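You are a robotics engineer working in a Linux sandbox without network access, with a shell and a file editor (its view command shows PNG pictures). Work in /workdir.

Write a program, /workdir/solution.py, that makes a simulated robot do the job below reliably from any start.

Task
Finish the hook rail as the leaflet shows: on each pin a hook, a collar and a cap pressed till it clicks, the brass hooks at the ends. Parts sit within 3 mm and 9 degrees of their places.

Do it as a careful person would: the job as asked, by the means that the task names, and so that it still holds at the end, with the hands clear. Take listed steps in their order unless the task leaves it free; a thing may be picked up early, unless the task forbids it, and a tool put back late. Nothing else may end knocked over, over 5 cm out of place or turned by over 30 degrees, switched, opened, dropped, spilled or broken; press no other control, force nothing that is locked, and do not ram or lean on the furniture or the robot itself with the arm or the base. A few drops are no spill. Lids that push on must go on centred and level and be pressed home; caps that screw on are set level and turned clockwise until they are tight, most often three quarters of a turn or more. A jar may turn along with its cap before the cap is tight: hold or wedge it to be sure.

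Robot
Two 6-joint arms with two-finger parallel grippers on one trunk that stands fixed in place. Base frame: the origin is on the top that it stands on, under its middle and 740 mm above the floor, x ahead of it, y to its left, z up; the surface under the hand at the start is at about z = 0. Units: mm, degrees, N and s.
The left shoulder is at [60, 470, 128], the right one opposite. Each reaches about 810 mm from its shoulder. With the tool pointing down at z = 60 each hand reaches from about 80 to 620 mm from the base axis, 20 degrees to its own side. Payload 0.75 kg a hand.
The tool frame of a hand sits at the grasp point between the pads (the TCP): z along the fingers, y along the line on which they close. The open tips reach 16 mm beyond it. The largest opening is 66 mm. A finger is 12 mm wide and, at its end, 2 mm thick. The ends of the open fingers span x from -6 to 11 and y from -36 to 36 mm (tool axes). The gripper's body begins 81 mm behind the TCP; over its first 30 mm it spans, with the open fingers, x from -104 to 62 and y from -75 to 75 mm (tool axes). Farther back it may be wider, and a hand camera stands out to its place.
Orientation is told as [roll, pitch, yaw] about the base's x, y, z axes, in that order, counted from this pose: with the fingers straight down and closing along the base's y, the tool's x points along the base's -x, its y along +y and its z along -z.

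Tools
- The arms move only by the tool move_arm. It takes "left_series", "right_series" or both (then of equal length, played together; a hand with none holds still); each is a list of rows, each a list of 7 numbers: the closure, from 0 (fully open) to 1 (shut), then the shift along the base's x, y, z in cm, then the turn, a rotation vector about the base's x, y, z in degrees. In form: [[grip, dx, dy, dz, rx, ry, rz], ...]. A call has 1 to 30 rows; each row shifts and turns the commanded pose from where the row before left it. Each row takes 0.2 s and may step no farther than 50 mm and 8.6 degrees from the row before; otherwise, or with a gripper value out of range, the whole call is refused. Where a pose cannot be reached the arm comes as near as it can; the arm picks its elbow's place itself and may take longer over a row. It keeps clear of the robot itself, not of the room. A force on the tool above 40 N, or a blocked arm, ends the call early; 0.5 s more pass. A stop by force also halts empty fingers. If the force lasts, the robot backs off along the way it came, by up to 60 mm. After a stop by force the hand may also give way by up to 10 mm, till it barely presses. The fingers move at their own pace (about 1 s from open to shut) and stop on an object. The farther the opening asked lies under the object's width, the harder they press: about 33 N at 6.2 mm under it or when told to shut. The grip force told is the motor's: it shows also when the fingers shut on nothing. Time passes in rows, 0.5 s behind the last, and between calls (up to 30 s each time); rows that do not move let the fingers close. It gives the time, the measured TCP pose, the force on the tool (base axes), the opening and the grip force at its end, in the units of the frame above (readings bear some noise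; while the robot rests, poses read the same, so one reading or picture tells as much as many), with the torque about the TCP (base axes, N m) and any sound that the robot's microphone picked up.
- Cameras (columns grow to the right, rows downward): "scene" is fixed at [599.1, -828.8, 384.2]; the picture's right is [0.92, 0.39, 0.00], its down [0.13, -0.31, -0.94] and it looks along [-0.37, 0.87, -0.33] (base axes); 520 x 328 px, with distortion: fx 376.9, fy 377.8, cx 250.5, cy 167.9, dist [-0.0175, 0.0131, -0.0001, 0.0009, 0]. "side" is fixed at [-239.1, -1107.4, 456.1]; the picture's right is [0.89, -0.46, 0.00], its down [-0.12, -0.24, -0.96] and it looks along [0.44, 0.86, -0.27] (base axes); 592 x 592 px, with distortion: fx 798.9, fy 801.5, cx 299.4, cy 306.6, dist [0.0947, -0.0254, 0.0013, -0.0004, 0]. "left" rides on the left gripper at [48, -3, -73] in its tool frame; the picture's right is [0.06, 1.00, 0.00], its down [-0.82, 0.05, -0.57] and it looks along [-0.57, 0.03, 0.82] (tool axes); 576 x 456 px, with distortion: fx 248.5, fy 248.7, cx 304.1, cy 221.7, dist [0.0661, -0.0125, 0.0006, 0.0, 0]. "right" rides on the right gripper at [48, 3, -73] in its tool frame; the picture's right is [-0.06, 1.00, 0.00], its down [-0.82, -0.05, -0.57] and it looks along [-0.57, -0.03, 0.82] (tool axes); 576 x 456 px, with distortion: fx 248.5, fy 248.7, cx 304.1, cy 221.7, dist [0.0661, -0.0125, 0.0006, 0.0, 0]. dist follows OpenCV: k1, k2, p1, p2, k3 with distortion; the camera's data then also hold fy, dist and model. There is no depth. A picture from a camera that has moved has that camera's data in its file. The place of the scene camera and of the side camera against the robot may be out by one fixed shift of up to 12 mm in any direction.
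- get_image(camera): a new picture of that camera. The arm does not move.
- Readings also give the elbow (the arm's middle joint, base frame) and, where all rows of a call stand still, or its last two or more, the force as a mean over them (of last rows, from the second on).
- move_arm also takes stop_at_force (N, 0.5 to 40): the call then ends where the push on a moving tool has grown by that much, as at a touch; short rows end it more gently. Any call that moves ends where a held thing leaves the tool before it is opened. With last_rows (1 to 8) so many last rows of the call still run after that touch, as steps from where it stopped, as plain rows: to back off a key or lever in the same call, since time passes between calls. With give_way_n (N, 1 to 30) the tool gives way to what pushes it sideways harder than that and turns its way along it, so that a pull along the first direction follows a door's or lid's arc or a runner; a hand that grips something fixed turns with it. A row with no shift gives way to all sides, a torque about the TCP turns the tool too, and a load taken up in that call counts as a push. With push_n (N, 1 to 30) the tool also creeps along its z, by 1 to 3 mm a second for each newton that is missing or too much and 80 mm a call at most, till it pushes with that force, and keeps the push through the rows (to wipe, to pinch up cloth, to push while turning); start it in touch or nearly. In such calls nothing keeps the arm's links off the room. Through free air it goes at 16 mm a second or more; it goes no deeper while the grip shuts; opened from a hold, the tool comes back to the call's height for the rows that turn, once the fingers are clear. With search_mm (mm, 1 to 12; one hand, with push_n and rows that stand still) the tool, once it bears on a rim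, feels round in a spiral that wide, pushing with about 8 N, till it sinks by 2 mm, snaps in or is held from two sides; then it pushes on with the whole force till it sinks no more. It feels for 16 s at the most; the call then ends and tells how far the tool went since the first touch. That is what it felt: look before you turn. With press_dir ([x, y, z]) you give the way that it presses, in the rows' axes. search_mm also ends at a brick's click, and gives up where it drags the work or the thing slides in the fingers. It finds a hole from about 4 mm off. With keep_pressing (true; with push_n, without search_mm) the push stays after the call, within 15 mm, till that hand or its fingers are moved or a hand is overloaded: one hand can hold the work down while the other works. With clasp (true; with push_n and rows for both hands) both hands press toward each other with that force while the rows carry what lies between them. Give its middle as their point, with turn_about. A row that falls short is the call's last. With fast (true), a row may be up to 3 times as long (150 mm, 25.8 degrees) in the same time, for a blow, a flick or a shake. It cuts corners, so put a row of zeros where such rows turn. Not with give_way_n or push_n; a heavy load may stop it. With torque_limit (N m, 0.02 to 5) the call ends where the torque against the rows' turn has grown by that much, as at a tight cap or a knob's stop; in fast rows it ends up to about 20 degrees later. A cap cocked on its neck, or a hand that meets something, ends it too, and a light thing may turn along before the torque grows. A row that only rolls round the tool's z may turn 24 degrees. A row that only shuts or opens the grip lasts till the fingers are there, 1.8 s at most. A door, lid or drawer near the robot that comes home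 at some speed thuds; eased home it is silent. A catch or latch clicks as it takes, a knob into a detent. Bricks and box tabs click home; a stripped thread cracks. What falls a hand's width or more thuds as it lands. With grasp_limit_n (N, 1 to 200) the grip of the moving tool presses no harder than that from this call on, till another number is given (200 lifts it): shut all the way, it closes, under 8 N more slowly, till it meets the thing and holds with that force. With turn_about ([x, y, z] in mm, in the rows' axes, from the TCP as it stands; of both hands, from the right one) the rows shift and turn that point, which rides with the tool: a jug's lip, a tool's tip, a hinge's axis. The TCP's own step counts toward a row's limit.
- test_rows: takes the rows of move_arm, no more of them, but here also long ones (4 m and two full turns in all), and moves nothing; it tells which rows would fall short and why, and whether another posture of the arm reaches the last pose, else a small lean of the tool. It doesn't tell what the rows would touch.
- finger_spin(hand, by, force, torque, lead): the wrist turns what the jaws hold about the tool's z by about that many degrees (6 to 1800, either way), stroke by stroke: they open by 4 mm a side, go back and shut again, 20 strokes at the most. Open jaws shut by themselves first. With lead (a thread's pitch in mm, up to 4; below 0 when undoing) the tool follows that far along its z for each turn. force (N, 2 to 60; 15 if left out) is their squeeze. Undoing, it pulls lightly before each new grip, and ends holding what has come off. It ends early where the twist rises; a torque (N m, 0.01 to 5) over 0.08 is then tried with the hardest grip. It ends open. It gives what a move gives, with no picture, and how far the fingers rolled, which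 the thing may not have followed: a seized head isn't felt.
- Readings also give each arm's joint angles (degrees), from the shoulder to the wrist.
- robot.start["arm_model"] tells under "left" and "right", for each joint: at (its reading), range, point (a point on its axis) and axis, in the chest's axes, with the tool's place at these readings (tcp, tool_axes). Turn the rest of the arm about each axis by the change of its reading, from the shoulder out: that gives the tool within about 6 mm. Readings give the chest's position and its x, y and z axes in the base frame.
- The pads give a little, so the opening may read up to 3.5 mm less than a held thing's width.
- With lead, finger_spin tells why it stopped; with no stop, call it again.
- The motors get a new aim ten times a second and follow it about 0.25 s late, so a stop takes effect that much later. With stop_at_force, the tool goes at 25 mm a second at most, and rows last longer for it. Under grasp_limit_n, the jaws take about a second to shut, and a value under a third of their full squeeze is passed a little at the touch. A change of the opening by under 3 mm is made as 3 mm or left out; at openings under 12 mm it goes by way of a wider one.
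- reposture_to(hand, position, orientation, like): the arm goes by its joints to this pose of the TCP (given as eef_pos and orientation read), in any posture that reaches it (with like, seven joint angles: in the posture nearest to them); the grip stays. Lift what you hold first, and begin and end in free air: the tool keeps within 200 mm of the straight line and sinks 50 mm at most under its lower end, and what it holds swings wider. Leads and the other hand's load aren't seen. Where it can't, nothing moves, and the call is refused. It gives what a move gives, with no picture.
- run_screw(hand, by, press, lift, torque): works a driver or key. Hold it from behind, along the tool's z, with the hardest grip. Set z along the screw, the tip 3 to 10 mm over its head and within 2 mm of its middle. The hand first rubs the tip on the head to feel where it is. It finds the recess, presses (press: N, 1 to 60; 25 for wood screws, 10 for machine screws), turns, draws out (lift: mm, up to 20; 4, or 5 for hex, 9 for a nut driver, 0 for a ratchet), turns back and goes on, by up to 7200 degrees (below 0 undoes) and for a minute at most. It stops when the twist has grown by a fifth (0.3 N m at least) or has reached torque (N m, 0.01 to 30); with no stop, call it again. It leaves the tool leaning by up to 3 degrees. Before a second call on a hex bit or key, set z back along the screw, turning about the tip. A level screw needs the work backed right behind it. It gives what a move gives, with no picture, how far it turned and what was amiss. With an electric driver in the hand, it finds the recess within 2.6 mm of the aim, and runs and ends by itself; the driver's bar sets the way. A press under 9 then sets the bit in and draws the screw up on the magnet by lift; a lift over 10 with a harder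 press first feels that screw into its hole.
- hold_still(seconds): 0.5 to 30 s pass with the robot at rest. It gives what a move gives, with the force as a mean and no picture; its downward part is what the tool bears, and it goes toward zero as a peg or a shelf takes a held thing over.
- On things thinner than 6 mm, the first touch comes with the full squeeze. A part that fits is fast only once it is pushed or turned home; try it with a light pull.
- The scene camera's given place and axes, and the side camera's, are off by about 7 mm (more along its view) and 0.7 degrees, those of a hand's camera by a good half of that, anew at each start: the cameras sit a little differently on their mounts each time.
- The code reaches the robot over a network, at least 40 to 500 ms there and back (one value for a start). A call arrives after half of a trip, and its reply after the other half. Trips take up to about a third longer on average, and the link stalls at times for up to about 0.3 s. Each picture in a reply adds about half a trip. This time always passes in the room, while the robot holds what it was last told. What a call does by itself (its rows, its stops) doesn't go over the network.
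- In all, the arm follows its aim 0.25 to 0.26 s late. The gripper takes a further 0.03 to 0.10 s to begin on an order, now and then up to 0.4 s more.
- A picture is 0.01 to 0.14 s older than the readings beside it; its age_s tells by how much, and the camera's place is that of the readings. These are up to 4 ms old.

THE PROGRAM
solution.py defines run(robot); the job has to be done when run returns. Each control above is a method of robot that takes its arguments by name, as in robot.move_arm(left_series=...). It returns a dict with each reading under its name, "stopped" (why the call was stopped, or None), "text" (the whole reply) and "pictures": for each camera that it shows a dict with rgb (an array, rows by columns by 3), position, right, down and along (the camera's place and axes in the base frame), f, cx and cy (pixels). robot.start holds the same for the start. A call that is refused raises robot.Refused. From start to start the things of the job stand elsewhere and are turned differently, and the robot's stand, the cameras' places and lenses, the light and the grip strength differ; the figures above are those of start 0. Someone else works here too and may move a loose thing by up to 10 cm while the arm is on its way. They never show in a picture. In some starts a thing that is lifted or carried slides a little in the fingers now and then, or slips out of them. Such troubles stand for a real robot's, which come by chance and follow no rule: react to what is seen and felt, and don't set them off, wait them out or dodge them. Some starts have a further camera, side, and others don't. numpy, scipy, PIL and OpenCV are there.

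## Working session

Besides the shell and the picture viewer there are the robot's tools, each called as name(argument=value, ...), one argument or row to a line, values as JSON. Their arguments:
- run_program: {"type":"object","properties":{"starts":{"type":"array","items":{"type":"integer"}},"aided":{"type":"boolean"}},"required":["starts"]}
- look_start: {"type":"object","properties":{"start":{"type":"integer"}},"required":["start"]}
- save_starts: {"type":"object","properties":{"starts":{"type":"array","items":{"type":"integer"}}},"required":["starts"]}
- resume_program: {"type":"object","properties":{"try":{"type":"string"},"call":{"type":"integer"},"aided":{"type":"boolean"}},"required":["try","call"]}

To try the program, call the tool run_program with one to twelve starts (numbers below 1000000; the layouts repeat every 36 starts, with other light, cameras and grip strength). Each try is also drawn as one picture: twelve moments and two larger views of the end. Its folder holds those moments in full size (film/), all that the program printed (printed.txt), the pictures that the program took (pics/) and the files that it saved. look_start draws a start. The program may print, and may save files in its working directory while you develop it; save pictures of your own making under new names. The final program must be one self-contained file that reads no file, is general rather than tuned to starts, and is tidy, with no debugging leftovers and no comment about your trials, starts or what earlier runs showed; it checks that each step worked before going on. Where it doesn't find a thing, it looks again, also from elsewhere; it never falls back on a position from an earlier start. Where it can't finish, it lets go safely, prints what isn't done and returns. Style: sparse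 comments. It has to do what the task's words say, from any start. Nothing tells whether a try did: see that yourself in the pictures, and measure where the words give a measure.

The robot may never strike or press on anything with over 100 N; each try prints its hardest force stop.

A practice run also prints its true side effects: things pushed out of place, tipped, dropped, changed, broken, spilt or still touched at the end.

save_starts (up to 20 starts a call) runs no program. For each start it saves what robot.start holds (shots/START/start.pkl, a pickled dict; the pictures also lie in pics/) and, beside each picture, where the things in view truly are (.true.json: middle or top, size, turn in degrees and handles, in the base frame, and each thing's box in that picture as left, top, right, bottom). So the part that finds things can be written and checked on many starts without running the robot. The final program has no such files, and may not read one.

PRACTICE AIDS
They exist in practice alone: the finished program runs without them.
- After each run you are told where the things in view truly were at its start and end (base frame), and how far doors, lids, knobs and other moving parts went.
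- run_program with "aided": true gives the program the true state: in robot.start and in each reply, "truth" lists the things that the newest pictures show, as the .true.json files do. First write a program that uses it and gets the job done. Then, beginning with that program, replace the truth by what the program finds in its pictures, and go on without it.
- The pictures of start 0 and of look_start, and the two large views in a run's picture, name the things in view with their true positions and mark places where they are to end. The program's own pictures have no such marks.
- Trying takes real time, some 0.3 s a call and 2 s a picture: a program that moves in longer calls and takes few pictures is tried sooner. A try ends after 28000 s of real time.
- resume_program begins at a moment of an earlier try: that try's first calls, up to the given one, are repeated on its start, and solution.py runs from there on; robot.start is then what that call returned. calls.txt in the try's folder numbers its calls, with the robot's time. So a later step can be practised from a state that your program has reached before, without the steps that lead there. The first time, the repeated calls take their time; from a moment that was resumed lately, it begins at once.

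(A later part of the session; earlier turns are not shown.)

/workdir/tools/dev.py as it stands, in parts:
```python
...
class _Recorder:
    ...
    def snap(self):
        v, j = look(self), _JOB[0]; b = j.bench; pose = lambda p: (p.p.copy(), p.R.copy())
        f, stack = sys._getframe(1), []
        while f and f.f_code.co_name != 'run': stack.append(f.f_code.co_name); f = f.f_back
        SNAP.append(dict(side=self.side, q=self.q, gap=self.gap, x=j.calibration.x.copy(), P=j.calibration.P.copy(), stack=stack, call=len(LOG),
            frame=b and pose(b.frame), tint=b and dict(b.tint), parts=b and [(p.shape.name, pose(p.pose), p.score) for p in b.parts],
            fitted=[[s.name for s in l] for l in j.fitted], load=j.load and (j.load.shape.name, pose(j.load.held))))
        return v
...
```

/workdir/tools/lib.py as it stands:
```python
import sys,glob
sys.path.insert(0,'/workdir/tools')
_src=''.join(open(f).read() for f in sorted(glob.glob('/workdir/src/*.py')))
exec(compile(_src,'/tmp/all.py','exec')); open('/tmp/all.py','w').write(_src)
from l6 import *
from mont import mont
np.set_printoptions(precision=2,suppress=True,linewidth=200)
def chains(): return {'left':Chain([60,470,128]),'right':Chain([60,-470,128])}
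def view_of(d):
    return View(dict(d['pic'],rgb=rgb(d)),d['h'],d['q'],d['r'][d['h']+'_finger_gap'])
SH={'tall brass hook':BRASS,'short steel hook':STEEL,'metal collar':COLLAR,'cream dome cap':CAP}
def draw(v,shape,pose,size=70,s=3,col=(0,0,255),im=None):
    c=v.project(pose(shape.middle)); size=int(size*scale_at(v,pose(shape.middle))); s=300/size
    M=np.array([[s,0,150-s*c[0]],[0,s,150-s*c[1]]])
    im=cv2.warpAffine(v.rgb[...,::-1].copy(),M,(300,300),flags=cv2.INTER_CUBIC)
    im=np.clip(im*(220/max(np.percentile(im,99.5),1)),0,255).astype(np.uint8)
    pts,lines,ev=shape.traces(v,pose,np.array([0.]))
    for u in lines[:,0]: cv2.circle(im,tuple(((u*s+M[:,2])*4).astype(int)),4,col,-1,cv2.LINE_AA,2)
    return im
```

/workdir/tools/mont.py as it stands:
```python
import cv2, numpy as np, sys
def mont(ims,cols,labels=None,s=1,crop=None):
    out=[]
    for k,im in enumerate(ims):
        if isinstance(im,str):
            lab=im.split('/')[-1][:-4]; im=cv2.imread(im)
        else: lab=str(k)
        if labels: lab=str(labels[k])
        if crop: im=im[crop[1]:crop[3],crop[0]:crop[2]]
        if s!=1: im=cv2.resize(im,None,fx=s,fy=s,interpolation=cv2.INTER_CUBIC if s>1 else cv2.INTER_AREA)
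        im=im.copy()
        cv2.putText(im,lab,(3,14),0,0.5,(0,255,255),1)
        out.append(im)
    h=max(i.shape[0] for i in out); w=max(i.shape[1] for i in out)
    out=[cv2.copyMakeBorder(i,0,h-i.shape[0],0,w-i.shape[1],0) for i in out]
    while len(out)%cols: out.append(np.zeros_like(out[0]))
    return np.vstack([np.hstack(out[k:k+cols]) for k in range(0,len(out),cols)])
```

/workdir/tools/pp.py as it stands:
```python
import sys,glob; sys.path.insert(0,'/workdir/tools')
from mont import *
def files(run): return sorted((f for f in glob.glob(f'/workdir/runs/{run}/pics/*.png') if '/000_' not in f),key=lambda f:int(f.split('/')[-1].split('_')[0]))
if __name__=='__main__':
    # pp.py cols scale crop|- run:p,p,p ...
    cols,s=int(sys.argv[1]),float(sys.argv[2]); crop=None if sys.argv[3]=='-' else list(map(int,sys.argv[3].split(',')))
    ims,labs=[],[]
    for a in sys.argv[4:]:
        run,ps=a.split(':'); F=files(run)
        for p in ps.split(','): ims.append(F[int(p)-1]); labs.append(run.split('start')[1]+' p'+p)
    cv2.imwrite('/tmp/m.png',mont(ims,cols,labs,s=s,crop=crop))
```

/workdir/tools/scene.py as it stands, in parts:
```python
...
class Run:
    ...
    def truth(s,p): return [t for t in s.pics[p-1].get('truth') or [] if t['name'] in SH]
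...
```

run_program(
  starts=[6,19,22,14,17,20],
  aided=true,
)

```text
start 6: the program ran to its end; ended at 1599 s after 709 calls; force stops 0; side effects: none; picture: runs/013_start6/film.png
truly, at the start (base frame, mm): tall brass hook middle [309.0, 410.0, 47.0], turned -90.0 degrees; metal collar middle [494.0, -172.0, 23.0], turned -26.0 degrees; short steel hook middle [484.0, 440.0, 38.0], turned 100.0 degrees; metal collar middle [540.0, -248.0, 5.0], turned -73.0 degrees; short steel hook middle [450.0, 365.0, 38.0], turned -136.0 degrees; metal collar middle [489.0, -328.0, 23.0], turned 147.0 degrees; short steel hook middle [568.0, 294.0, 6.0], turned 163.0 degrees; metal collar middle [431.0, -242.0, 23.0], turned 134.0 degrees; tall brass hook middle [309.0, 340.0, 47.0], turned -90.0 degrees; metal collar middle [434.0, -386.0, 7.0], turned -177.0 degrees; cream dome cap middle [374.0, -205.0, 26.0], turned 4.0 degrees; cream dome cap middle [358.0, -292.0, 26.0], turned 44.0 degrees; cream dome cap middle [334.0, -350.0, 26.0], turned -134.0 degrees; cream dome cap middle [287.0, -195.0, 26.0], turned -175.0 degrees; cream dome cap middle [280.0, -290.0, 26.0], turned -90.0 degrees; pinned red rail middle [365.0, 60.0, 36.0], turned -90.0 degrees
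truly, at the end (base frame, mm): tall brass hook middle [362.0, -101.0, 64.0], turned -90.0 degrees; metal collar middle [377.0, -102.0, 42.0], turned -21.0 degrees; short steel hook middle [361.0, -21.0, 55.0], turned -90.0 degrees; metal collar middle [377.0, 60.0, 42.0], turned -157.0 degrees; short steel hook middle [361.0, 139.0, 55.0], turned -90.0 degrees; metal collar middle [377.0, 140.0, 42.0], turned 67.0 degrees; short steel hook middle [360.0, 60.0, 55.0], turned -91.0 degrees; metal collar middle [377.0, -21.0, 42.0], turned 160.0 degrees; tall brass hook middle [361.0, 220.0, 64.0], turned -90.0 degrees; metal collar middle [377.0, 220.0, 42.0], turned 158.0 degrees; cream dome cap middle [378.0, -101.0, 55.0], turned 168.0 degrees; cream dome cap middle [377.0, 60.0, 55.0], turned -64.0 degrees; cream dome cap middle [377.0, 221.0, 55.0], turned 131.0 degrees; cream dome cap middle [378.0, -21.0, 55.0], turned -104.0 degrees; cream dome cap middle [377.0, 140.0, 55.0], turned 166.0 degrees; green cloth middle [342.0, -562.0, 19.0], its own corners [[440.0, -643.0, 1.0], [351.0, -503.0, 4.0], [385.0, -471.0, 18.0], [210.0, -664.0, 1.0]], 31% lying open
The hook rail is finished.

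start 19: the program ran to its end; ended at 1465 s after 572 calls; force stops 0; side effects: none; picture: runs/013_start19/film.png
truly, at the start (base frame, mm): tall brass hook middle [309.0, 310.0, 47.0], turned -90.0 degrees; metal collar middle [520.0, -270.0, 7.0], turned 87.0 degrees; short steel hook middle [465.0, 387.0, 38.0], turned -110.0 degrees; metal collar middle [446.0, -377.0, 23.0], turned 56.0 degrees; short steel hook middle [432.0, 280.0, 38.0], turned -90.0 degrees; metal collar middle [528.0, -467.0, 7.0], turned -95.0 degrees; short steel hook middle [499.0, 262.0, 38.0], turned 118.0 degrees; metal collar middle [426.0, -294.0, 23.0], turned 67.0 degrees; tall brass hook middle [309.0, 240.0, 47.0], turned -90.0 degrees; metal collar middle [407.0, -439.0, 23.0], turned 147.0 degrees; cream dome cap middle [366.0, -337.0, 26.0], turned 144.0 degrees; cream dome cap middle [335.0, -360.0, 26.0], turned -90.0 degrees; cream dome cap middle [329.0, -455.0, 26.0], turned 82.0 degrees; cream dome cap middle [298.0, -234.0, 26.0], turned 161.0 degrees; cream dome cap middle [280.0, -390.0, 26.0], turned -90.0 degrees; pinned red rail middle [365.0, -40.0, 36.0], turned -90.0 degrees
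truly, at the end (base frame, mm): tall brass hook middle [363.0, -202.0, 64.0], turned -90.0 degrees; metal collar middle [520.0, -270.0, 7.0], turned 87.0 degrees; short steel hook middle [361.0, -121.0, 55.0], turned -90.0 degrees; metal collar middle [374.0, -359.0, 23.0], turned 58.0 degrees; short steel hook middle [363.0, 40.0, 55.0], turned -89.0 degrees; metal collar middle [378.0, -40.0, 42.0], turned -139.0 degrees; short steel hook middle [362.0, -40.0, 55.0], turned -90.0 degrees; metal collar middle [378.0, -202.0, 42.0], turned 66.0 degrees; tall brass hook middle [363.0, 121.0, 64.0], turned -90.0 degrees; metal collar middle [378.0, -121.0, 42.0], turned -101.0 degrees; cream dome cap middle [378.0, -121.0, 55.0], turned -169.0 degrees; cream dome cap middle [378.0, -41.0, 55.0], turned -76.0 degrees; cream dome cap middle [329.0, -455.0, 26.0], turned 82.0 degrees; cream dome cap middle [378.0, -202.0, 55.0], turned -17.0 degrees; cream dome cap middle [280.0, -390.0, 26.0], turned -90.0 degrees; green cloth middle [343.0, -662.0, 19.0], its own corners [[441.0, -743.0, 1.0], [351.0, -603.0, 4.0], [385.0, -571.0, 18.0], [211.0, -764.0, 1.0]], 31% lying open
Not done: collar on pin 4
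Not done: collar on pin 5
Not done: cap on pin 4
Not done: cap on pin 5

start 22: the program ran to its end; ended at 1122 s after 532 calls; force stops 0; side effects: none; picture: runs/013_start22/film.png
truly, at the start (base frame, mm): tall brass hook middle [259.0, 310.0, 47.0], turned -90.0 degrees; metal collar middle [420.0, -342.0, 23.0], turned 6.0 degrees; short steel hook middle [439.0, 329.0, 38.0], turned 160.0 degrees; metal collar middle [428.0, -389.0, 23.0], turned -52.0 degrees; short steel hook middle [346.0, 273.0, 38.0], turned 160.0 degrees; metal collar middle [441.0, -435.0, 23.0], turned 111.0 degrees; short steel hook middle [432.0, 233.0, 38.0], turned 46.0 degrees; metal collar middle [372.0, -358.0, 23.0], turned 70.0 degrees; tall brass hook middle [259.0, 240.0, 47.0], turned -90.0 degrees; metal collar middle [354.0, -458.0, 23.0], turned -17.0 degrees; cream dome cap middle [266.0, -328.0, 26.0], turned 139.0 degrees; cream dome cap middle [315.0, -379.0, 26.0], turned -100.0 degrees; cream dome cap middle [270.0, -472.0, 26.0], turned -11.0 degrees; cream dome cap middle [175.0, -286.0, 26.0], turned 128.0 degrees; cream dome cap middle [241.0, -440.0, 26.0], turned 3.0 degrees; pinned red rail middle [315.0, -40.0, 36.0], turned -90.0 degrees
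truly, at the end (base frame, mm): tall brass hook middle [311.0, -200.0, 64.0], turned -90.0 degrees; metal collar middle [328.0, -120.0, 42.0], turned 112.0 degrees; short steel hook middle [311.0, -120.0, 55.0], turned -90.0 degrees; metal collar middle [328.0, -39.0, 42.0], turned 47.0 degrees; short steel hook middle [312.0, -40.0, 55.0], turned -89.0 degrees; metal collar middle [328.0, 41.0, 42.0], turned 68.0 degrees; short steel hook middle [312.0, 41.0, 55.0], turned -90.0 degrees; metal collar middle [327.0, -200.0, 42.0], turned 144.0 degrees; tall brass hook middle [312.0, 121.0, 64.0], turned -90.0 degrees; metal collar middle [328.0, 122.0, 42.0], turned -83.0 degrees; cream dome cap middle [327.0, -200.0, 55.0], turned -56.0 degrees; cream dome cap middle [328.0, -39.0, 55.0], turned -54.0 degrees; cream dome cap middle [329.0, 122.0, 55.0], turned -60.0 degrees; cream dome cap middle [328.0, -120.0, 55.0], turned 118.0 degrees; cream dome cap middle [328.0, 41.0, 55.0], turned -51.0 degrees; green cloth middle [293.0, -662.0, 19.0], its own corners [[391.0, -743.0, 1.0], [301.0, -603.0, 4.0], [335.0, -571.0, 18.0], [161.0, -764.0, 1.0]], 31% lying open
The hook rail is finished.

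start 14: the program ran to its end; ended at 1682 s after 660 calls; force stops 0; side effects: none; picture: runs/013_start14/film.png
truly, at the start (base frame, mm): tall brass hook middle [309.0, 310.0, 47.0], turned -90.0 degrees; metal collar middle [430.0, -273.0, 23.0], turned -118.0 degrees; short steel hook middle [403.0, 350.0, 38.0], turned 97.0 degrees; metal collar middle [474.0, -332.0, 23.0], turned -10.0 degrees; short steel hook middle [554.0, 263.0, 6.0], turned 134.0 degrees; metal collar middle [447.0, -400.0, 23.0], turned -67.0 degrees; short steel hook middle [387.0, 182.0, 38.0], turned 65.0 degrees; metal collar middle [384.0, -318.0, 23.0], turned 167.0 degrees; tall brass hook middle [309.0, 240.0, 47.0], turned -90.0 degrees; metal collar middle [408.0, -433.0, 23.0], turned 145.0 degrees; cream dome cap middle [335.0, -300.0, 26.0], turned -90.0 degrees; cream dome cap middle [335.0, -360.0, 26.0], turned -90.0 degrees; cream dome cap middle [365.0, -381.0, 26.0], turned -162.0 degrees; cream dome cap middle [298.0, -315.0, 26.0], turned 18.0 degrees; cream dome cap middle [289.0, -447.0, 26.0], turned 117.0 degrees; pinned red rail middle [365.0, -40.0, 36.0], turned -90.0 degrees
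truly, at the end (base frame, mm): tall brass hook middle [362.0, -202.0, 64.0], turned -90.0 degrees; metal collar middle [378.0, -201.0, 42.0], turned -124.0 degrees; short steel hook middle [362.0, -41.0, 55.0], turned -90.0 degrees; metal collar middle [378.0, -40.0, 42.0], turned 149.0 degrees; short steel hook middle [363.0, -121.0, 55.0], turned -90.0 degrees; metal collar middle [379.0, 40.0, 42.0], turned -161.0 degrees; short steel hook middle [362.0, 41.0, 55.0], turned -90.0 degrees; metal collar middle [378.0, -121.0, 42.0], turned 176.0 degrees; tall brass hook middle [364.0, 120.0, 64.0], turned -89.0 degrees; metal collar middle [379.0, 121.0, 42.0], turned 49.0 degrees; cream dome cap middle [378.0, -201.0, 55.0], turned 67.0 degrees; cream dome cap middle [378.0, -40.0, 55.0], turned -76.0 degrees; cream dome cap middle [379.0, 40.0, 55.0], turned 110.0 degrees; cream dome cap middle [378.0, -121.0, 55.0], turned 97.0 degrees; cream dome cap middle [379.0, 121.0, 55.0], turned 54.0 degrees; green cloth middle [342.0, -662.0, 19.0], its own corners [[440.0, -743.0, 1.0], [351.0, -603.0, 4.0], [385.0, -571.0, 18.0], [210.0, -764.0, 1.0]], 31% lying open
The hook rail is finished.

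start 17: the program ran to its end; ended at 1193 s after 546 calls; force stops 0; side effects: none; picture: runs/013_start17/film.png
truly, at the start (base frame, mm): tall brass hook middle [309.0, 310.0, 47.0], turned -90.0 degrees; metal collar middle [522.0, -344.0, 7.0], turned 87.0 degrees; short steel hook middle [397.0, 370.0, 38.0], turned 14.0 degrees; metal collar middle [446.0, -351.0, 23.0], turned -129.0 degrees; short steel hook middle [461.0, 260.0, 38.0], turned -69.0 degrees; metal collar middle [491.0, -472.0, 23.0], turned -93.0 degrees; short steel hook middle [478.0, 200.0, 38.0], turned -84.0 degrees; metal collar middle [391.0, -347.0, 23.0], turned 5.0 degrees; tall brass hook middle [309.0, 240.0, 47.0], turned -90.0 degrees; metal collar middle [426.0, -471.0, 23.0], turned 172.0 degrees; cream dome cap middle [322.0, -314.0, 26.0], turned 175.0 degrees; cream dome cap middle [323.0, -380.0, 26.0], turned 17.0 degrees; cream dome cap middle [335.0, -420.0, 26.0], turned -90.0 degrees; cream dome cap middle [276.0, -373.0, 26.0], turned 91.0 degrees; cream dome cap middle [300.0, -469.0, 26.0], turned -161.0 degrees; pinned red rail middle [365.0, -40.0, 36.0], turned -90.0 degrees
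truly, at the end (base frame, mm): tall brass hook middle [362.0, -201.0, 64.0], turned -90.0 degrees; metal collar middle [378.0, -40.0, 42.0], turned -39.0 degrees; short steel hook middle [361.0, -120.0, 55.0], turned -90.0 degrees; metal collar middle [377.0, -121.0, 42.0], turned -114.0 degrees; short steel hook middle [362.0, -41.0, 55.0], turned -90.0 degrees; metal collar middle [379.0, 121.0, 42.0], turned -172.0 degrees; short steel hook middle [363.0, 40.0, 55.0], turned -90.0 degrees; metal collar middle [377.0, -201.0, 42.0], turned 51.0 degrees; tall brass hook middle [362.0, 121.0, 64.0], turned -90.0 degrees; metal collar middle [378.0, 40.0, 42.0], turned 100.0 degrees; cream dome cap middle [378.0, -201.0, 55.0], turned -18.0 degrees; cream dome cap middle [378.0, -121.0, 55.0], turned 30.0 degrees; cream dome cap middle [378.0, 40.0, 55.0], turned -168.0 degrees; cream dome cap middle [378.0, -40.0, 55.0], turned 104.0 degrees; cream dome cap middle [379.0, 121.0, 55.0], turned 131.0 degrees; green cloth middle [343.0, -662.0, 19.0], its own corners [[441.0, -743.0, 1.0], [351.0, -603.0, 4.0], [385.0, -571.0, 18.0], [211.0, -764.0, 1.0]], 31% lying open
The hook rail is finished.

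start 20: the program ran to its end; ended at 1165 s after 536 calls; force stops 0; side effects: none; picture: runs/013_start20/film.png
truly, at the start (base frame, mm): tall brass hook middle [309.0, 410.0, 47.0], turned -90.0 degrees; metal collar middle [441.0, -182.0, 23.0], turned -6.0 degrees; short steel hook middle [432.0, 453.0, 38.0], turned 85.0 degrees; metal collar middle [491.0, -296.0, 23.0], turned -160.0 degrees; short steel hook middle [547.0, 403.0, 6.0], turned 66.0 degrees; metal collar middle [456.0, -370.0, 23.0], turned -20.0 degrees; short steel hook middle [504.0, 297.0, 38.0], turned 173.0 degrees; metal collar middle [411.0, -286.0, 23.0], turned 64.0 degrees; tall brass hook middle [309.0, 340.0, 47.0], turned -90.0 degrees; metal collar middle [414.0, -337.0, 23.0], turned -150.0 degrees; cream dome cap middle [309.0, -141.0, 26.0], turned -64.0 degrees; cream dome cap middle [307.0, -256.0, 26.0], turned 145.0 degrees; cream dome cap middle [370.0, -325.0, 26.0], turned 3.0 degrees; cream dome cap middle [270.0, -170.0, 26.0], turned 23.0 degrees; cream dome cap middle [289.0, -340.0, 26.0], turned 70.0 degrees; pinned red rail middle [365.0, 60.0, 36.0], turned -90.0 degrees
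truly, at the end (base frame, mm): tall brass hook middle [361.0, -101.0, 64.0], turned -90.0 degrees; metal collar middle [378.0, -101.0, 42.0], turned 22.0 degrees; short steel hook middle [364.0, 60.0, 55.0], turned -90.0 degrees; metal collar middle [378.0, -21.0, 42.0], turned -135.0 degrees; short steel hook middle [362.0, -21.0, 55.0], turned -90.0 degrees; metal collar middle [379.0, 220.0, 42.0], turned -101.0 degrees; short steel hook middle [363.0, 141.0, 55.0], turned -90.0 degrees; metal collar middle [379.0, 140.0, 42.0], turned -35.0 degrees; tall brass hook middle [363.0, 221.0, 64.0], turned -90.0 degrees; metal collar middle [378.0, 59.0, 42.0], turned 128.0 degrees; cream dome cap middle [378.0, -101.0, 55.0], turned 74.0 degrees; cream dome cap middle [378.0, 60.0, 55.0], turned 44.0 degrees; cream dome cap middle [379.0, 140.0, 55.0], turned -82.0 degrees; cream dome cap middle [378.0, -21.0, 55.0], turned 24.0 degrees; cream dome cap middle [379.0, 221.0, 55.0], turned -36.0 degrees; green cloth middle [343.0, -562.0, 19.0], its own corners [[441.0, -643.0, 1.0], [351.0, -503.0, 4.0], [385.0, -471.0, 18.0], [211.0, -664.0, 1.0]], 31% lying open
The hook rail is finished.
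```

```bash
cd /workdir; for s in 6 22 14 17 20; do echo == $s; grep TROUBLE runs/013_start$s/trace.txt; done; echo; sed -n '/===== collar 2/,$p' runs/013_start19/trace.txt | grep -v "  pin \|sight" | cut -c1-170 | head -120
```

```text
== 6
== 22
== 14
== 17
== 20
504 c221 p56 TROUBLE the part is not where it was

592 c274 p64 ===== collar 2
596 c276 p65 inspect right 1 <colla 0.61 534,-463,7 t90 |6,4,1 t90>
604 c278 p66 inspect right 2 <colla 0.53 537,-464,7 t90 |10,3,1 t90>
604 c278 p66 grasp False <w15 o31 pt[6.0 0.0 13.5] lean25 c0.8>
626 c280 p67 hover <colla 0.51 538,-464,8 t90 |11,3,1 t90> [0.66 0.75 0.73] [1.4 0.09 0.60 -0.00 -0.00 0.01]
633 c284 p67 shut [-0.31 0.52 0.92] 13.00 15.00
643 c288 p68 weigh 0.41 0.66 [-0.71 -0.04 -0.03 -0.13 0.10 0.63]
651 c291 p68 put [0.16 -0.68 -0.26] <colla 1.00 263,10,23 t170>
660 c296 p69 inspect right 1 <colla 0.84 260,11,22 t0 |8,0,0 t0>
660 c296 p69 grasp True <w15 o36 pt[3.2 0.0 13.0] lean0 c0.1>
666 c298 p70 hover <colla 0.85 260,11,22 t1 |8,0,0 t0> [0.96 0.96] [-0.16 -0.06 0.29 -0.02 -0.01 -0.02]
672 c302 p70 shut [0.01 -0.46 0.65] 13.90 15.00
684 c306 p71 weigh 0.78 1.03 [0.27 0.04 0.29 0.12 1.0 0.05]
687 c308 p71 over [0.26 0.04 23.4]
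692 c310 p71 entered True [1.3 0.12 16.4]
696 c312 p71 seated True [1.1 0.29 4.0]
701 c316 p72 ===== collar 3
706 c318 p73 inspect right 1 <colla 0.38 528,-267,7 t90 |8,2,1 t90>
717 c321 p74 inspect right 2 <colla 0.55 528,-268,7 t89 |8,2,1 t90>
717 c321 p74 TROUBLE there is no room to grasp a collar
734 c324 p75 inspect right 1 <colla 0.73 528,-267,7 t90 |8,2,1 t90>
744 c327 p76 inspect right 2 <colla 0.75 528,-268,7 t90 |8,2,1 t90>
744 c327 p76 TROUBLE there is no room to grasp a collar
752 c330 p77 inspect right 1 <colla 0.83 528,-268,7 t89 |8,2,1 t90>
760 c332 p78 inspect right 2 <colla 0.76 528,-268,7 t89 |8,2,1 t90>
760 c332 p78 TROUBLE there is no room to grasp a collar
768 c335 p79 inspect right 1 <colla 0.74 528,-268,7 t90 |8,2,1 t90>
778 c338 p80 inspect right 2 <colla 0.74 528,-268,7 t89 |8,2,1 t90>
778 c338 p80 TROUBLE there is no room to grasp a collar
788 c341 p81 inspect right 1 <colla 0.75 527,-268,7 t89 |8,2,1 t90>
796 c343 p82 inspect right 2 <colla 0.75 528,-268,7 t89 |8,2,1 t90>
796 c343 p82 TROUBLE there is no room to grasp a collar
804 c346 p83 inspect right 1 <colla 0.74 528,-267,7 t90 |8,2,1 t90>
814 c349 p84 inspect right 2 <colla 0.73 528,-268,7 t89 |8,2,1 t90>
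814 c349 p84 TROUBLE there is no room to grasp a collar
823 c352 p85 inspect right 1 <colla 0.82 528,-268,7 t89 |8,2,1 t90>
832 c354 p86 inspect right 2 <colla 0.78 528,-268,7 t89 |9,2,1 t90>
832 c354 p86 TROUBLE there is no room to grasp a collar
840 c357 p87 inspect right 1 <colla 0.70 528,-268,7 t90 |9,2,1 t90>
850 c360 p88 inspect right 2 <colla 0.74 528,-268,7 t89 |9,2,1 t90>
850 c360 p88 TROUBLE there is no room to grasp a collar
859 c363 p89 inspect right 1 <colla 0.78 528,-268,7 t89 |8,2,1 t90>
867 c365 p90 inspect right 2 <colla 0.76 528,-267,7 t89 |9,2,1 t90>
867 c365 p90 TROUBLE there is no room to grasp a collar
877 c368 p91 inspect right 1 <colla 0.71 528,-268,7 t89 |8,2,1 t90>
887 c371 p92 inspect right 2 <colla 0.72 528,-268,7 t89 |8,2,1 t90>
887 c371 p92 TROUBLE there is no room to grasp a collar
897 c374 p93 inspect right 1 <colla 0.79 528,-268,7 t89 |8,2,1 t90>
905 c376 p94 inspect right 2 <colla 0.78 528,-268,7 t89 |8,2,1 t90>
905 c376 p94 TROUBLE there is no room to grasp a collar
914 c379 p95 inspect right 1 <colla 0.74 528,-268,7 t90 |8,2,1 t90>
924 c382 p96 inspect right 2 <colla 0.74 528,-268,7 t89 |8,2,1 t90>
924 c382 p96 TROUBLE there is no room to grasp a collar
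934 c385 p97 inspect right 1 <colla 0.78 528,-268,7 t89 |8,2,1 t90>
943 c387 p98 inspect right 2 <colla 0.78 528,-268,7 t89 |8,2,1 t90>
943 c387 p98 TROUBLE there is no room to grasp a collar
954 c390 p99 inspect right 1 <colla 0.74 528,-267,7 t89 |8,2,1 t90>
963 c393 p100 inspect right 2 <colla 0.74 528,-268,7 t89 |8,2,1 t90>
963 c393 p100 TROUBLE there is no room to grasp a collar
974 c396 p101 inspect right 1 <colla 0.81 528,-268,7 t89 |9,2,1 t90>
983 c398 p102 inspect right 2 <colla 0.77 528,-268,7 t89 |8,2,1 t90>
983 c398 p102 TROUBLE there is no room to grasp a collar
992 c401 p103 inspect right 1 <colla 0.77 528,-267,7 t90 |9,2,1 t90>
1002 c404 p104 inspect right 2 <colla 0.76 528,-268,7 t90 |8,2,1 t90>
1002 c404 p104 TROUBLE there is no room to grasp a collar
1002 c404 p104 ===== collar 4
1009 c406 p105 inspect right 1 <colla 0.79 528,-268,7 t89 |8,2,1 t90>
1017 c408 p106 inspect right 2 <colla 0.73 528,-268,7 t89 |8,2,1 t90>
1017 c408 p106 TROUBLE there is no room to grasp a collar
1028 c411 p107 inspect right 1 <colla 0.68 528,-267,7 t90 |8,2,1 t90>
1037 c414 p108 inspect right 2 <colla 0.71 528,-268,7 t89 |8,2,1 t90>
1037 c414 p108 TROUBLE there is no room to grasp a collar
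1048 c417 p109 inspect right 1 <colla 0.79 528,-268,7 t89 |8,2,1 t90>
1056 c419 p110 inspect right 2 <colla 0.77 528,-267,7 t89 |8,2,1 t90>
1056 c419 p110 TROUBLE there is no room to grasp a collar
1066 c422 p111 inspect right 1 <colla 0.73 528,-268,7 t89 |8,2,1 t90>
1075 c425 p112 inspect right 2 <colla 0.73 528,-268,7 t90 |9,2,1 t90>
1075 c425 p112 TROUBLE there is no room to grasp a collar
1084 c428 p113 inspect right 1 <colla 0.82 528,-268,7 t89 |8,2,1 t90>
1092 c430 p114 inspect right 2 <colla 0.76 528,-268,7 t89 |8,2,1 t90>
1092 c430 p114 TROUBLE there is no room to grasp a collar
1103 c433 p115 inspect right 1 <colla 0.75 528,-268,7 t89 |8,2,1 t90>
1112 c436 p116 inspect right 2 <colla 0.76 528,-268,7 t89 |8,2,1 t90>
1112 c436 p116 TROUBLE there is no room to grasp a collar
1122 c439 p117 inspect right 1 <colla 0.81 528,-268,7 t89 |9,2,1 t90>
1131 c441 p118 inspect right 2 <colla 0.74 528,-268,7 t89 |8,2,1 t90>
1131 c441 p118 TROUBLE there is no room to grasp a collar
1142 c444 p119 inspect right 1 <colla 0.79 528,-268,7 t89 |8,2,1 t90>
1151 c447 p120 inspect right 2 <colla 0.75 528,-268,7 t89 |8,2,1 t90>
1151 c447 p120 TROUBLE there is no room to grasp a collar
1161 c450 p121 inspect right 1 <colla 0.77 528,-268,7 t89 |9,2,1 t90>
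1170 c452 p122 inspect right 2 <colla 0.74 528,-268,7 t89 |8,2,1 t90>
1170 c452 p122 TROUBLE there is no room to grasp a collar
1179 c455 p123 inspect right 1 <colla 0.75 528,-268,7 t89 |8,2,1 t90>
1189 c458 p124 inspect right 2 <colla 0.74 528,-268,7 t89 |8,2,1 t90>
1189 c458 p124 TROUBLE there is no room to grasp a collar
1197 c461 p125 inspect right 1 <colla 0.78 528,-268,7 t89 |9,2,1 t90>
1206 c463 p126 inspect right 2 <colla 0.74 528,-268,7 t90 |9,2,1 t90>
1206 c463 p126 TROUBLE there is no room to grasp a collar
1216 c466 p127 inspect right 1 <colla 0.76 528,-267,7 t89 |8,2,1 t90>
1224 c469 p128 inspect right 2 <colla 0.74 528,-268,7 t90 |8,2,1 t90>
1224 c469 p128 TROUBLE there is no room to grasp a collar
1234 c472 p129 inspect right 1 <colla 0.81 528,-268,7 t89 |8,2,1 t90>
1243 c474 p130 inspect right 2 <colla 0.77 528,-268,7 t89 |8,2,1 t90>
1243 c474 p130 TROUBLE there is no room to grasp a collar
1254 c477 p131 inspect right 1 <colla 0.72 528,-268,7 t89 |8,2,1 t90>
1264 c480 p132 inspect right 2 <colla 0.73 528,-268,7 t89 |8,2,1 t90>
1264 c480 p132 TROUBLE there is no room to grasp a collar
1274 c483 p133 inspect right 1 <colla 0.78 528,-268,7 t89 |8,2,1 t90>
1283 c485 p134 inspect right 2 <colla 0.74 528,-268,7 t89 |8,2,1 t90>
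1283 c485 p134 TROUBLE there is no room to grasp a collar
1293 c488 p135 inspect right 1 <colla 0.74 528,-267,7 t89 |8,2,1 t90>
1302 c491 p136 inspect right 2 <colla 0.72 528,-268,7 t90 |8,2,1 t90>
1302 c491 p136 TROUBLE there is no room to grasp a collar
1302 c491 p136 ===== cap 0
1312 c493 p137 inspect right 1 <cap 0.84 306,-233,26 t0 |9,1,0 t0>
1312 c493 p137 grasp True <w15 o36 pt[3.2 0.0 13.0] lean0 c0.0>
1317 c495 p138 hover <cap 0.83 307,-233,26 t0 |9,1,0 t0> [0.89 0.87] [0.24 -0.28 0.43 -0.00 -0.00 -0.03]
1322 c498 p138 shut [0.18 0.21 0.48] 13.90 15.00
1333 c502 p139 weigh 0.80 1.05 [0.08 -0.08 0.01 -0.16 0.10 0.11]
```

```bash
cd /workdir; sed -n '1,3p' runs/013_start19/trace.txt | cut -c1-1200; sed -n '/===== collar 0/,/===== collar 2/p' runs/013_start19/trace.txt | grep -v "  pin " | cut -c1-170; cat > /tmp/q.py <<'EOF'
import sys; sys.path.insert(0,'/workdir/tools')
from scene import *
R=Run('013_start19'); last=None
for p in range(11,75):
    n=R.snap[p-1]
    if n['parts'] is None: continue
    s=sorted((a[:3],tuple(np.round(b[0][:2]/10).astype(int).tolist())) for a,b,c in n['parts'] if a=='collar')
    T=[np.round(t['centre'][:2]).tolist() for t in R.truth(p) if 'collar' in t['name'] and t['centre'][2]<30]
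    print(p,n['stack'][:2],[x[1] for x in s],T)
EOF
python /tmp/q.py | awk 'NR>8'| cut -c1-230
```

```text
24 c14 p6 calibrated left 28 [370.4 -39.8 -0.00]
45 c25 p11 calibrated right 30 [373.1 -38.9 0.00]
107 c50 p23 survey <steel 0.49 477,399,23 t89 |12,13,-15 t0> <steel 0.66 470,388,36 t0 |6,2,-1 t0> <steel 0.59 508,263,37 t0 |9,1,-1 t0> <brass 0.95 315,239,46 t0 |7,0,-1 t0> <brass 0.75 315,309,46 t0 |6,0,-1 t0> <steel 0.55 439,279,37 t0 |8,0,-1 t0> <cap 0.85 307,-233,25 t0 |9,1,0 t0> <cap 0.42 276,-563,7 t90> <colla 0.54 530,-267,7 t90 |10,3,0 t90> <cap 0.87 290,-386,26 t0 |10,3,0 t0> <colla 0.76 454,-374,22 t0 |8,2,0 t0> <colla 0.27 355,-564,7 t90> <cap 0.89 338,-452,26 t0 |10,2,0 t0> <cap 0.78 344,-356,25 t0 |10,4,0 t0> <cap 0.80 375,-333,26 t0 |10,4,0 t0> <colla 0.77 435,-291,22 t0 |10,3,0 t0> <colla 0.83 416,-436,22 t0 |10,2,0 t0> <colla 0.46 539,-465,4 t0 |11,2,-2 t90> <colla 0.23 449,-749,4 t0>
478 c220 p52 ===== collar 0
482 c222 p53 inspect right 1 <colla 0.69 434,-291,22 t0 |8,2,0 t0>
482 c222 p53 grasp True <w15 o36 pt[3.2 0.0 13.0] lean0 c0.1>
487 c224 p54 hover <colla 0.72 434,-292,23 t1 |8,1,0 t0> [0.88 0.88] [-0.09 -0.70 0.36 -0.00 0.02 0.27]
492 c227 p54 shut [0.13 -0.52 -0.86] 13.00 15.00
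497 c230 p55 weigh 0.96 1.21 [0.61 -0.15 -0.02 0.34 -0.38 0.09]
497 c230 p55 sight 2 [373.4 -39.0 -0.04]
502 c233 p55 over [0.14 -0.50 24.6]
504 c234 p55 entered True [-0.71 -1.1 16.4]
507 c236 p55 seated True [-0.23 -0.28 3.8]
512 c240 p56 sight 2 [373.2 -39.0 -0.43]
512 c240 p56 ===== collar 1
516 c242 p57 inspect right 1 <colla 0.45 528,-267,7 t90 |8,2,1 t90>
526 c245 p58 inspect right 2 <colla 0.58 528,-267,7 t90 |8,2,1 t90>
526 c245 p58 TROUBLE there is no room to grasp a collar
542 c248 p59 inspect right 1 <colla 0.77 455,-374,22 t0 |9,2,0 t0>
542 c248 p59 grasp True <w15 o36 pt[3.2 0.0 13.0] lean0 c0.1>
549 c250 p60 hover <colla 0.39 455,-374,22 t0> [0.90 0.01] [-0.13 -0.13 -0.01 0.01 -0.00 -0.01]
549 c250 p60 TROUBLE the part is not where it was
554 c253 p61 inspect right 1 <colla 0.76 416,-436,22 t0 |9,2,0 t0>
554 c253 p61 grasp True <w15 o36 pt[3.2 0.0 13.0] lean0 c0.1>
560 c255 p62 hover <colla 0.79 416,-437,22 t1 |9,2,0 t0> [0.88 0.91] [0.18 -0.36 0.29 0.02 -0.01 0.06]
566 c259 p62 shut [-0.00 -0.05 0.81] 13.60 15.00
573 c262 p63 weigh 0.81 1.06 [0.32 -0.28 0.08 0.60 0.32 0.23]
573 c262 p63 sight 3 [372.8 -38.9 -0.34]
581 c267 p63 over [0.31 -0.35 24.7]
583 c268 p63 entered True [0.16 -0.50 18.5]
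586 c270 p63 seated True [0.72 -0.22 3.2]
592 c274 p64 sight 3 [373.4 -38.5 -0.25]
592 c274 p64 ===== collar 2
20 ['look_round', 'survey'] [(42, -44), (43, -29), (45, -38), (53, -27)] [[520.0, -270.0], [446.0, -377.0], [528.0, -467.0], [426.0, -294.0], [407.0, -439.0]]
21 ['look_round', 'survey'] [(42, -44), (43, -29), (46, -37), (53, -46)] [[520.0, -270.0], [446.0, -377.0], [528.0, -467.0], [426.0, -294.0], [407.0, -439.0]]
22 ['look_round', 'survey'] [(42, -44), (43, -29), (53, -46), (53, -27)] [[520.0, -270.0], [446.0, -377.0], [528.0, -467.0], [426.0, -294.0], [407.0, -439.0]]
23 ['look_round', 'survey'] [(36, -56), (42, -44), (43, -29), (45, -37), (53, -46), (53, -27)] [[520.0, -270.0], [446.0, -377.0], [528.0, -467.0], [426.0, -294.0], [407.0, -439.0]]
24 ['look_round', 'inspect'] [(36, -56), (42, -44), (44, -29), (45, -75), (45, -37), (53, -27), (54, -47)] [[520.0, -270.0], [446.0, -377.0], [528.0, -467.0], [426.0, -294.0], [407.0, -439.0]]
25 ['pick', 'fetch'] [(36, -56), (42, -44), (44, -29), (45, -75), (45, -37), (53, -27), (54, -47)] [[520.0, -270.0], [446.0, -377.0], [528.0, -467.0], [426.0, -294.0], [407.0, -439.0]]
26 ['mount', 'fit'] [(36, -56), (42, -44), (44, -29), (45, -75), (45, -37), (53, -27), (54, -47)] [[520.0, -270.0], [446.0, -377.0], [528.0, -467.0], [426.0, -294.0], [407.0, -439.0]]
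27 ['confirm', 'mount'] [(36, -56), (42, -44), (44, -29), (45, -75), (45, -37), (53, -27), (54, -47)] [[520.0, -270.0], [446.0, -377.0], [528.0, -467.0], [426.0, -294.0], [407.0, -439.0]]
28 ['look_round', 'inspect'] [(36, -56), (42, -44), (44, -29), (45, -75), (45, -37), (53, -27), (54, -47)] [[520.0, -270.0], [446.0, -377.0], [528.0, -467.0], [426.0, -294.0], [407.0, -439.0]]
29 ['pick', 'fetch'] [(36, -56), (42, -44), (44, -29), (45, -75), (45, -37), (53, -27), (54, -47)] [[520.0, -270.0], [446.0, -377.0], [528.0, -467.0], [426.0, -294.0], [407.0, -439.0]]
30 ['put_down', 'fit'] [(36, -56), (42, -44), (44, -29), (45, -75), (45, -37), (53, -27), (54, -47)] [[520.0, -270.0], [446.0, -377.0], [528.0, -467.0], [426.0, -294.0], [407.0, -439.0]]
31 ['look_round', 'inspect'] [(36, -56), (42, -44), (44, -29), (45, -75), (45, -37), (53, -27), (54, -47)] [[520.0, -270.0], [446.0, -377.0], [528.0, -467.0], [426.0, -294.0], [407.0, -439.0]]
32 ['pick', 'fetch'] [(36, -56), (42, -44), (44, -29), (45, -75), (45, -37), (53, -27), (54, -47)] [[520.0, -270.0], [446.0, -377.0], [528.0, -467.0], [426.0, -294.0], [407.0, -439.0]]
33 ['mount', 'fit'] [(36, -56), (42, -44), (44, -29), (45, -75), (45, -37), (53, -27), (54, -47)] [[520.0, -270.0], [446.0, -377.0], [528.0, -467.0], [426.0, -294.0], [407.0, -439.0]]
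34 ['confirm', 'mount'] [(36, -56), (42, -44), (44, -29), (45, -75), (45, -37), (53, -27), (54, -47)] [[520.0, -270.0], [446.0, -377.0], [528.0, -467.0], [426.0, -294.0], [407.0, -439.0]]
35 ['look_round', 'inspect'] [(36, -56), (42, -44), (44, -29), (45, -75), (45, -37), (53, -27), (54, -47)] [[520.0, -270.0], [446.0, -377.0], [528.0, -467.0], [426.0, -294.0], [407.0, -439.0]]
36 ['pick', 'fetch'] [(36, -56), (42, -44), (44, -29), (45, -75), (45, -37), (53, -27), (54, -47)] [[520.0, -270.0], [446.0, -377.0], [528.0, -467.0], [426.0, -294.0], [407.0, -439.0]]
37 ['mount', 'fit'] [(36, -56), (42, -44), (44, -29), (45, -75), (45, -37), (53, -27), (54, -47)] [[520.0, -270.0], [446.0, -377.0], [528.0, -467.0], [426.0, -294.0], [407.0, -439.0]]
38 ['confirm', 'mount'] [(36, -56), (42, -44), (44, -29), (45, -75), (45, -37), (53, -27), (54, -47)] [[520.0, -270.0], [446.0, -377.0], [528.0, -467.0], [426.0, -294.0], [407.0, -439.0]]
39 ['look_round', 'inspect'] [(36, -56), (42, -44), (44, -29), (45, -75), (45, -37), (53, -27), (54, -47)] [[520.0, -270.0], [446.0, -377.0], [528.0, -467.0], [426.0, -294.0], [407.0, -439.0]]
40 ['pick', 'fetch'] [(36, -56), (42, -44), (44, -29), (45, -75), (45, -37), (53, -27), (54, -47)] [[520.0, -270.0], [446.0, -377.0], [528.0, -467.0], [426.0, -294.0], [407.0, -439.0]]
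41 ['put_down', 'fit'] [(36, -56), (42, -44), (44, -29), (45, -75), (45, -37), (53, -27), (54, -47)] [[520.0, -270.0], [446.0, -377.0], [528.0, -467.0], [426.0, -294.0], [407.0, -439.0]]
42 ['look_round', 'inspect'] [(36, -56), (42, -44), (44, -29), (45, -75), (45, -37), (53, -27), (54, -47)] [[520.0, -270.0], [446.0, -377.0], [528.0, -467.0], [426.0, -294.0], [407.0, -439.0]]
43 ['pick', 'fetch'] [(36, -56), (42, -44), (44, -29), (45, -75), (45, -37), (53, -27), (54, -47)] [[520.0, -270.0], [446.0, -377.0], [528.0, -467.0], [426.0, -294.0], [407.0, -439.0]]
44 ['mount', 'fit'] [(36, -56), (42, -44), (44, -29), (45, -75), (45, -37), (53, -27), (54, -47)] [[520.0, -270.0], [446.0, -377.0], [528.0, -467.0], [426.0, -294.0], [407.0, -439.0]]
45 ['confirm', 'mount'] [(36, -56), (42, -44), (44, -29), (45, -75), (45, -37), (53, -27), (54, -47)] [[520.0, -270.0], [446.0, -377.0], [528.0, -467.0], [426.0, -294.0], [407.0, -439.0]]
46 ['look_round', 'inspect'] [(36, -56), (42, -44), (44, -29), (45, -75), (45, -37), (53, -27), (54, -47)] [[520.0, -270.0], [446.0, -377.0], [528.0, -467.0], [426.0, -294.0], [407.0, -439.0]]
47 ['pick', 'fetch'] [(36, -56), (42, -44), (44, -29), (45, -75), (45, -37), (53, -27), (54, -47)] [[520.0, -270.0], [446.0, -377.0], [528.0, -467.0], [426.0, -294.0], [407.0, -439.0]]
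48 ['put_down', 'fit'] [(36, -56), (42, -44), (44, -29), (45, -75), (45, -37), (53, -27), (54, -47)] [[520.0, -270.0], [446.0, -377.0], [528.0, -467.0], [426.0, -294.0], [407.0, -439.0]]
49 ['look_round', 'inspect'] [(36, -56), (42, -44), (44, -29), (45, -75), (45, -37), (53, -27), (54, -47)] [[520.0, -270.0], [446.0, -377.0], [528.0, -467.0], [426.0, -294.0], [407.0, -439.0]]
50 ['pick', 'fetch'] [(36, -56), (42, -44), (44, -29), (45, -75), (45, -37), (53, -27), (54, -47)] [[520.0, -270.0], [446.0, -377.0], [528.0, -467.0], [426.0, -294.0], [407.0, -439.0]]
51 ['mount', 'fit'] [(36, -56), (42, -44), (44, -29), (45, -75), (45, -37), (53, -27), (54, -47)] [[520.0, -270.0], [446.0, -377.0], [528.0, -467.0], [426.0, -294.0], [407.0, -439.0]]
52 ['confirm', 'mount'] [(36, -56), (42, -44), (44, -29), (45, -75), (45, -37), (53, -27), (54, -47)] [[520.0, -270.0], [446.0, -377.0], [528.0, -467.0], [426.0, -294.0], [407.0, -439.0]]
53 ['look_round', 'inspect'] [(36, -56), (42, -44), (44, -29), (45, -75), (45, -37), (53, -27), (54, -47)] [[520.0, -270.0], [446.0, -377.0], [528.0, -467.0], [426.0, -294.0], [407.0, -439.0]]
54 ['pick', 'fetch'] [(36, -56), (42, -44), (43, -29), (45, -75), (45, -37), (53, -27), (54, -47)] [[520.0, -270.0], [446.0, -377.0], [528.0, -467.0], [426.0, -294.0], [407.0, -439.0]]
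55 ['mount', 'fit'] [(36, -56), (42, -44), (45, -75), (45, -37), (53, -27), (54, -47)] [[520.0, -270.0], [446.0, -377.0], [528.0, -467.0], [407.0, -439.0]]
56 ['confirm', 'mount'] [(36, -56), (42, -44), (45, -75), (45, -37), (53, -27), (54, -47)] [[520.0, -270.0], [446.0, -377.0], [528.0, -467.0], [407.0, -439.0]]
57 ['look_round', 'inspect'] [(36, -56), (42, -44), (45, -75), (45, -37), (53, -27), (54, -47)] [[520.0, -270.0], [446.0, -377.0], [528.0, -467.0], [407.0, -439.0]]
58 ['look_round', 'inspect'] [(36, -56), (42, -44), (45, -75), (46, -37), (52, -27), (54, -47)] [[520.0, -270.0], [446.0, -377.0], [528.0, -467.0], [407.0, -439.0]]
59 ['look_round', 'inspect'] [(36, -56), (42, -44), (45, -75), (46, -37), (52, -27), (54, -47)] [[520.0, -270.0], [446.0, -377.0], [528.0, -467.0], [407.0, -439.0]]
60 ['pick', 'fetch'] [(36, -56), (42, -44), (45, -75), (46, -37), (52, -27), (54, -46)] [[520.0, -270.0], [374.0, -359.0], [528.0, -467.0], [407.0, -439.0]]
61 ['look_round', 'inspect'] [(36, -56), (42, -44), (45, -75), (46, -37), (52, -27), (54, -46)] [[520.0, -270.0], [374.0, -359.0], [528.0, -467.0], [407.0, -439.0]]
62 ['pick', 'fetch'] [(36, -56), (42, -44), (45, -75), (52, -27), (54, -46)] [[520.0, -270.0], [374.0, -359.0], [528.0, -467.0], [407.0, -439.0]]
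63 ['mount', 'fit'] [(36, -56), (45, -75), (52, -27), (54, -46)] [[520.0, -270.0], [374.0, -359.0], [528.0, -467.0]]
64 ['confirm', 'mount'] [(36, -56), (45, -75), (52, -27), (54, -46)] [[520.0, -270.0], [374.0, -359.0], [528.0, -467.0]]
65 ['look_round', 'inspect'] [(36, -56), (45, -75), (52, -27), (54, -46)] [[520.0, -270.0], [374.0, -359.0], [528.0, -467.0]]
66 ['look_round', 'inspect'] [(36, -56), (45, -75), (52, -27), (53, -46)] [[520.0, -270.0], [374.0, -359.0], [528.0, -467.0]]
67 ['pick', 'fetch'] [(36, -56), (45, -75), (52, -27), (54, -46)] [[520.0, -270.0], [374.0, -359.0], [528.0, -467.0]]
68 ['put_down', 'fit'] [(36, -56), (45, -75), (52, -27)] [[520.0, -270.0], [374.0, -359.0]]
69 ['look_round', 'inspect'] [(26, 1), (36, -56), (45, -75), (52, -27)] [[520.0, -270.0], [374.0, -359.0], [253.0, 11.0]]
70 ['pick', 'fetch'] [(26, 1), (36, -56), (45, -75), (52, -27)] [[520.0, -270.0], [374.0, -359.0], [253.0, 11.0]]
71 ['mount', 'fit'] [(36, -56), (45, -75), (52, -27)] [[520.0, -270.0], [374.0, -359.0]]
72 ['confirm', 'mount'] [(36, -56), (45, -75), (52, -27)] [[520.0, -270.0], [374.0, -359.0]]
73 ['look_round', 'inspect'] [(36, -56), (45, -75), (52, -27)] [[520.0, -270.0], [374.0, -359.0]]
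74 ['look_round', 'inspect'] [(36, -56), (45, -75), (52, -27)] [[520.0, -270.0], [374.0, -359.0]]
```

```bash
cd /workdir; python tools/pp.py 2 1.3 - 013_start19:57,58,61,62
```

```text
(no output)
```

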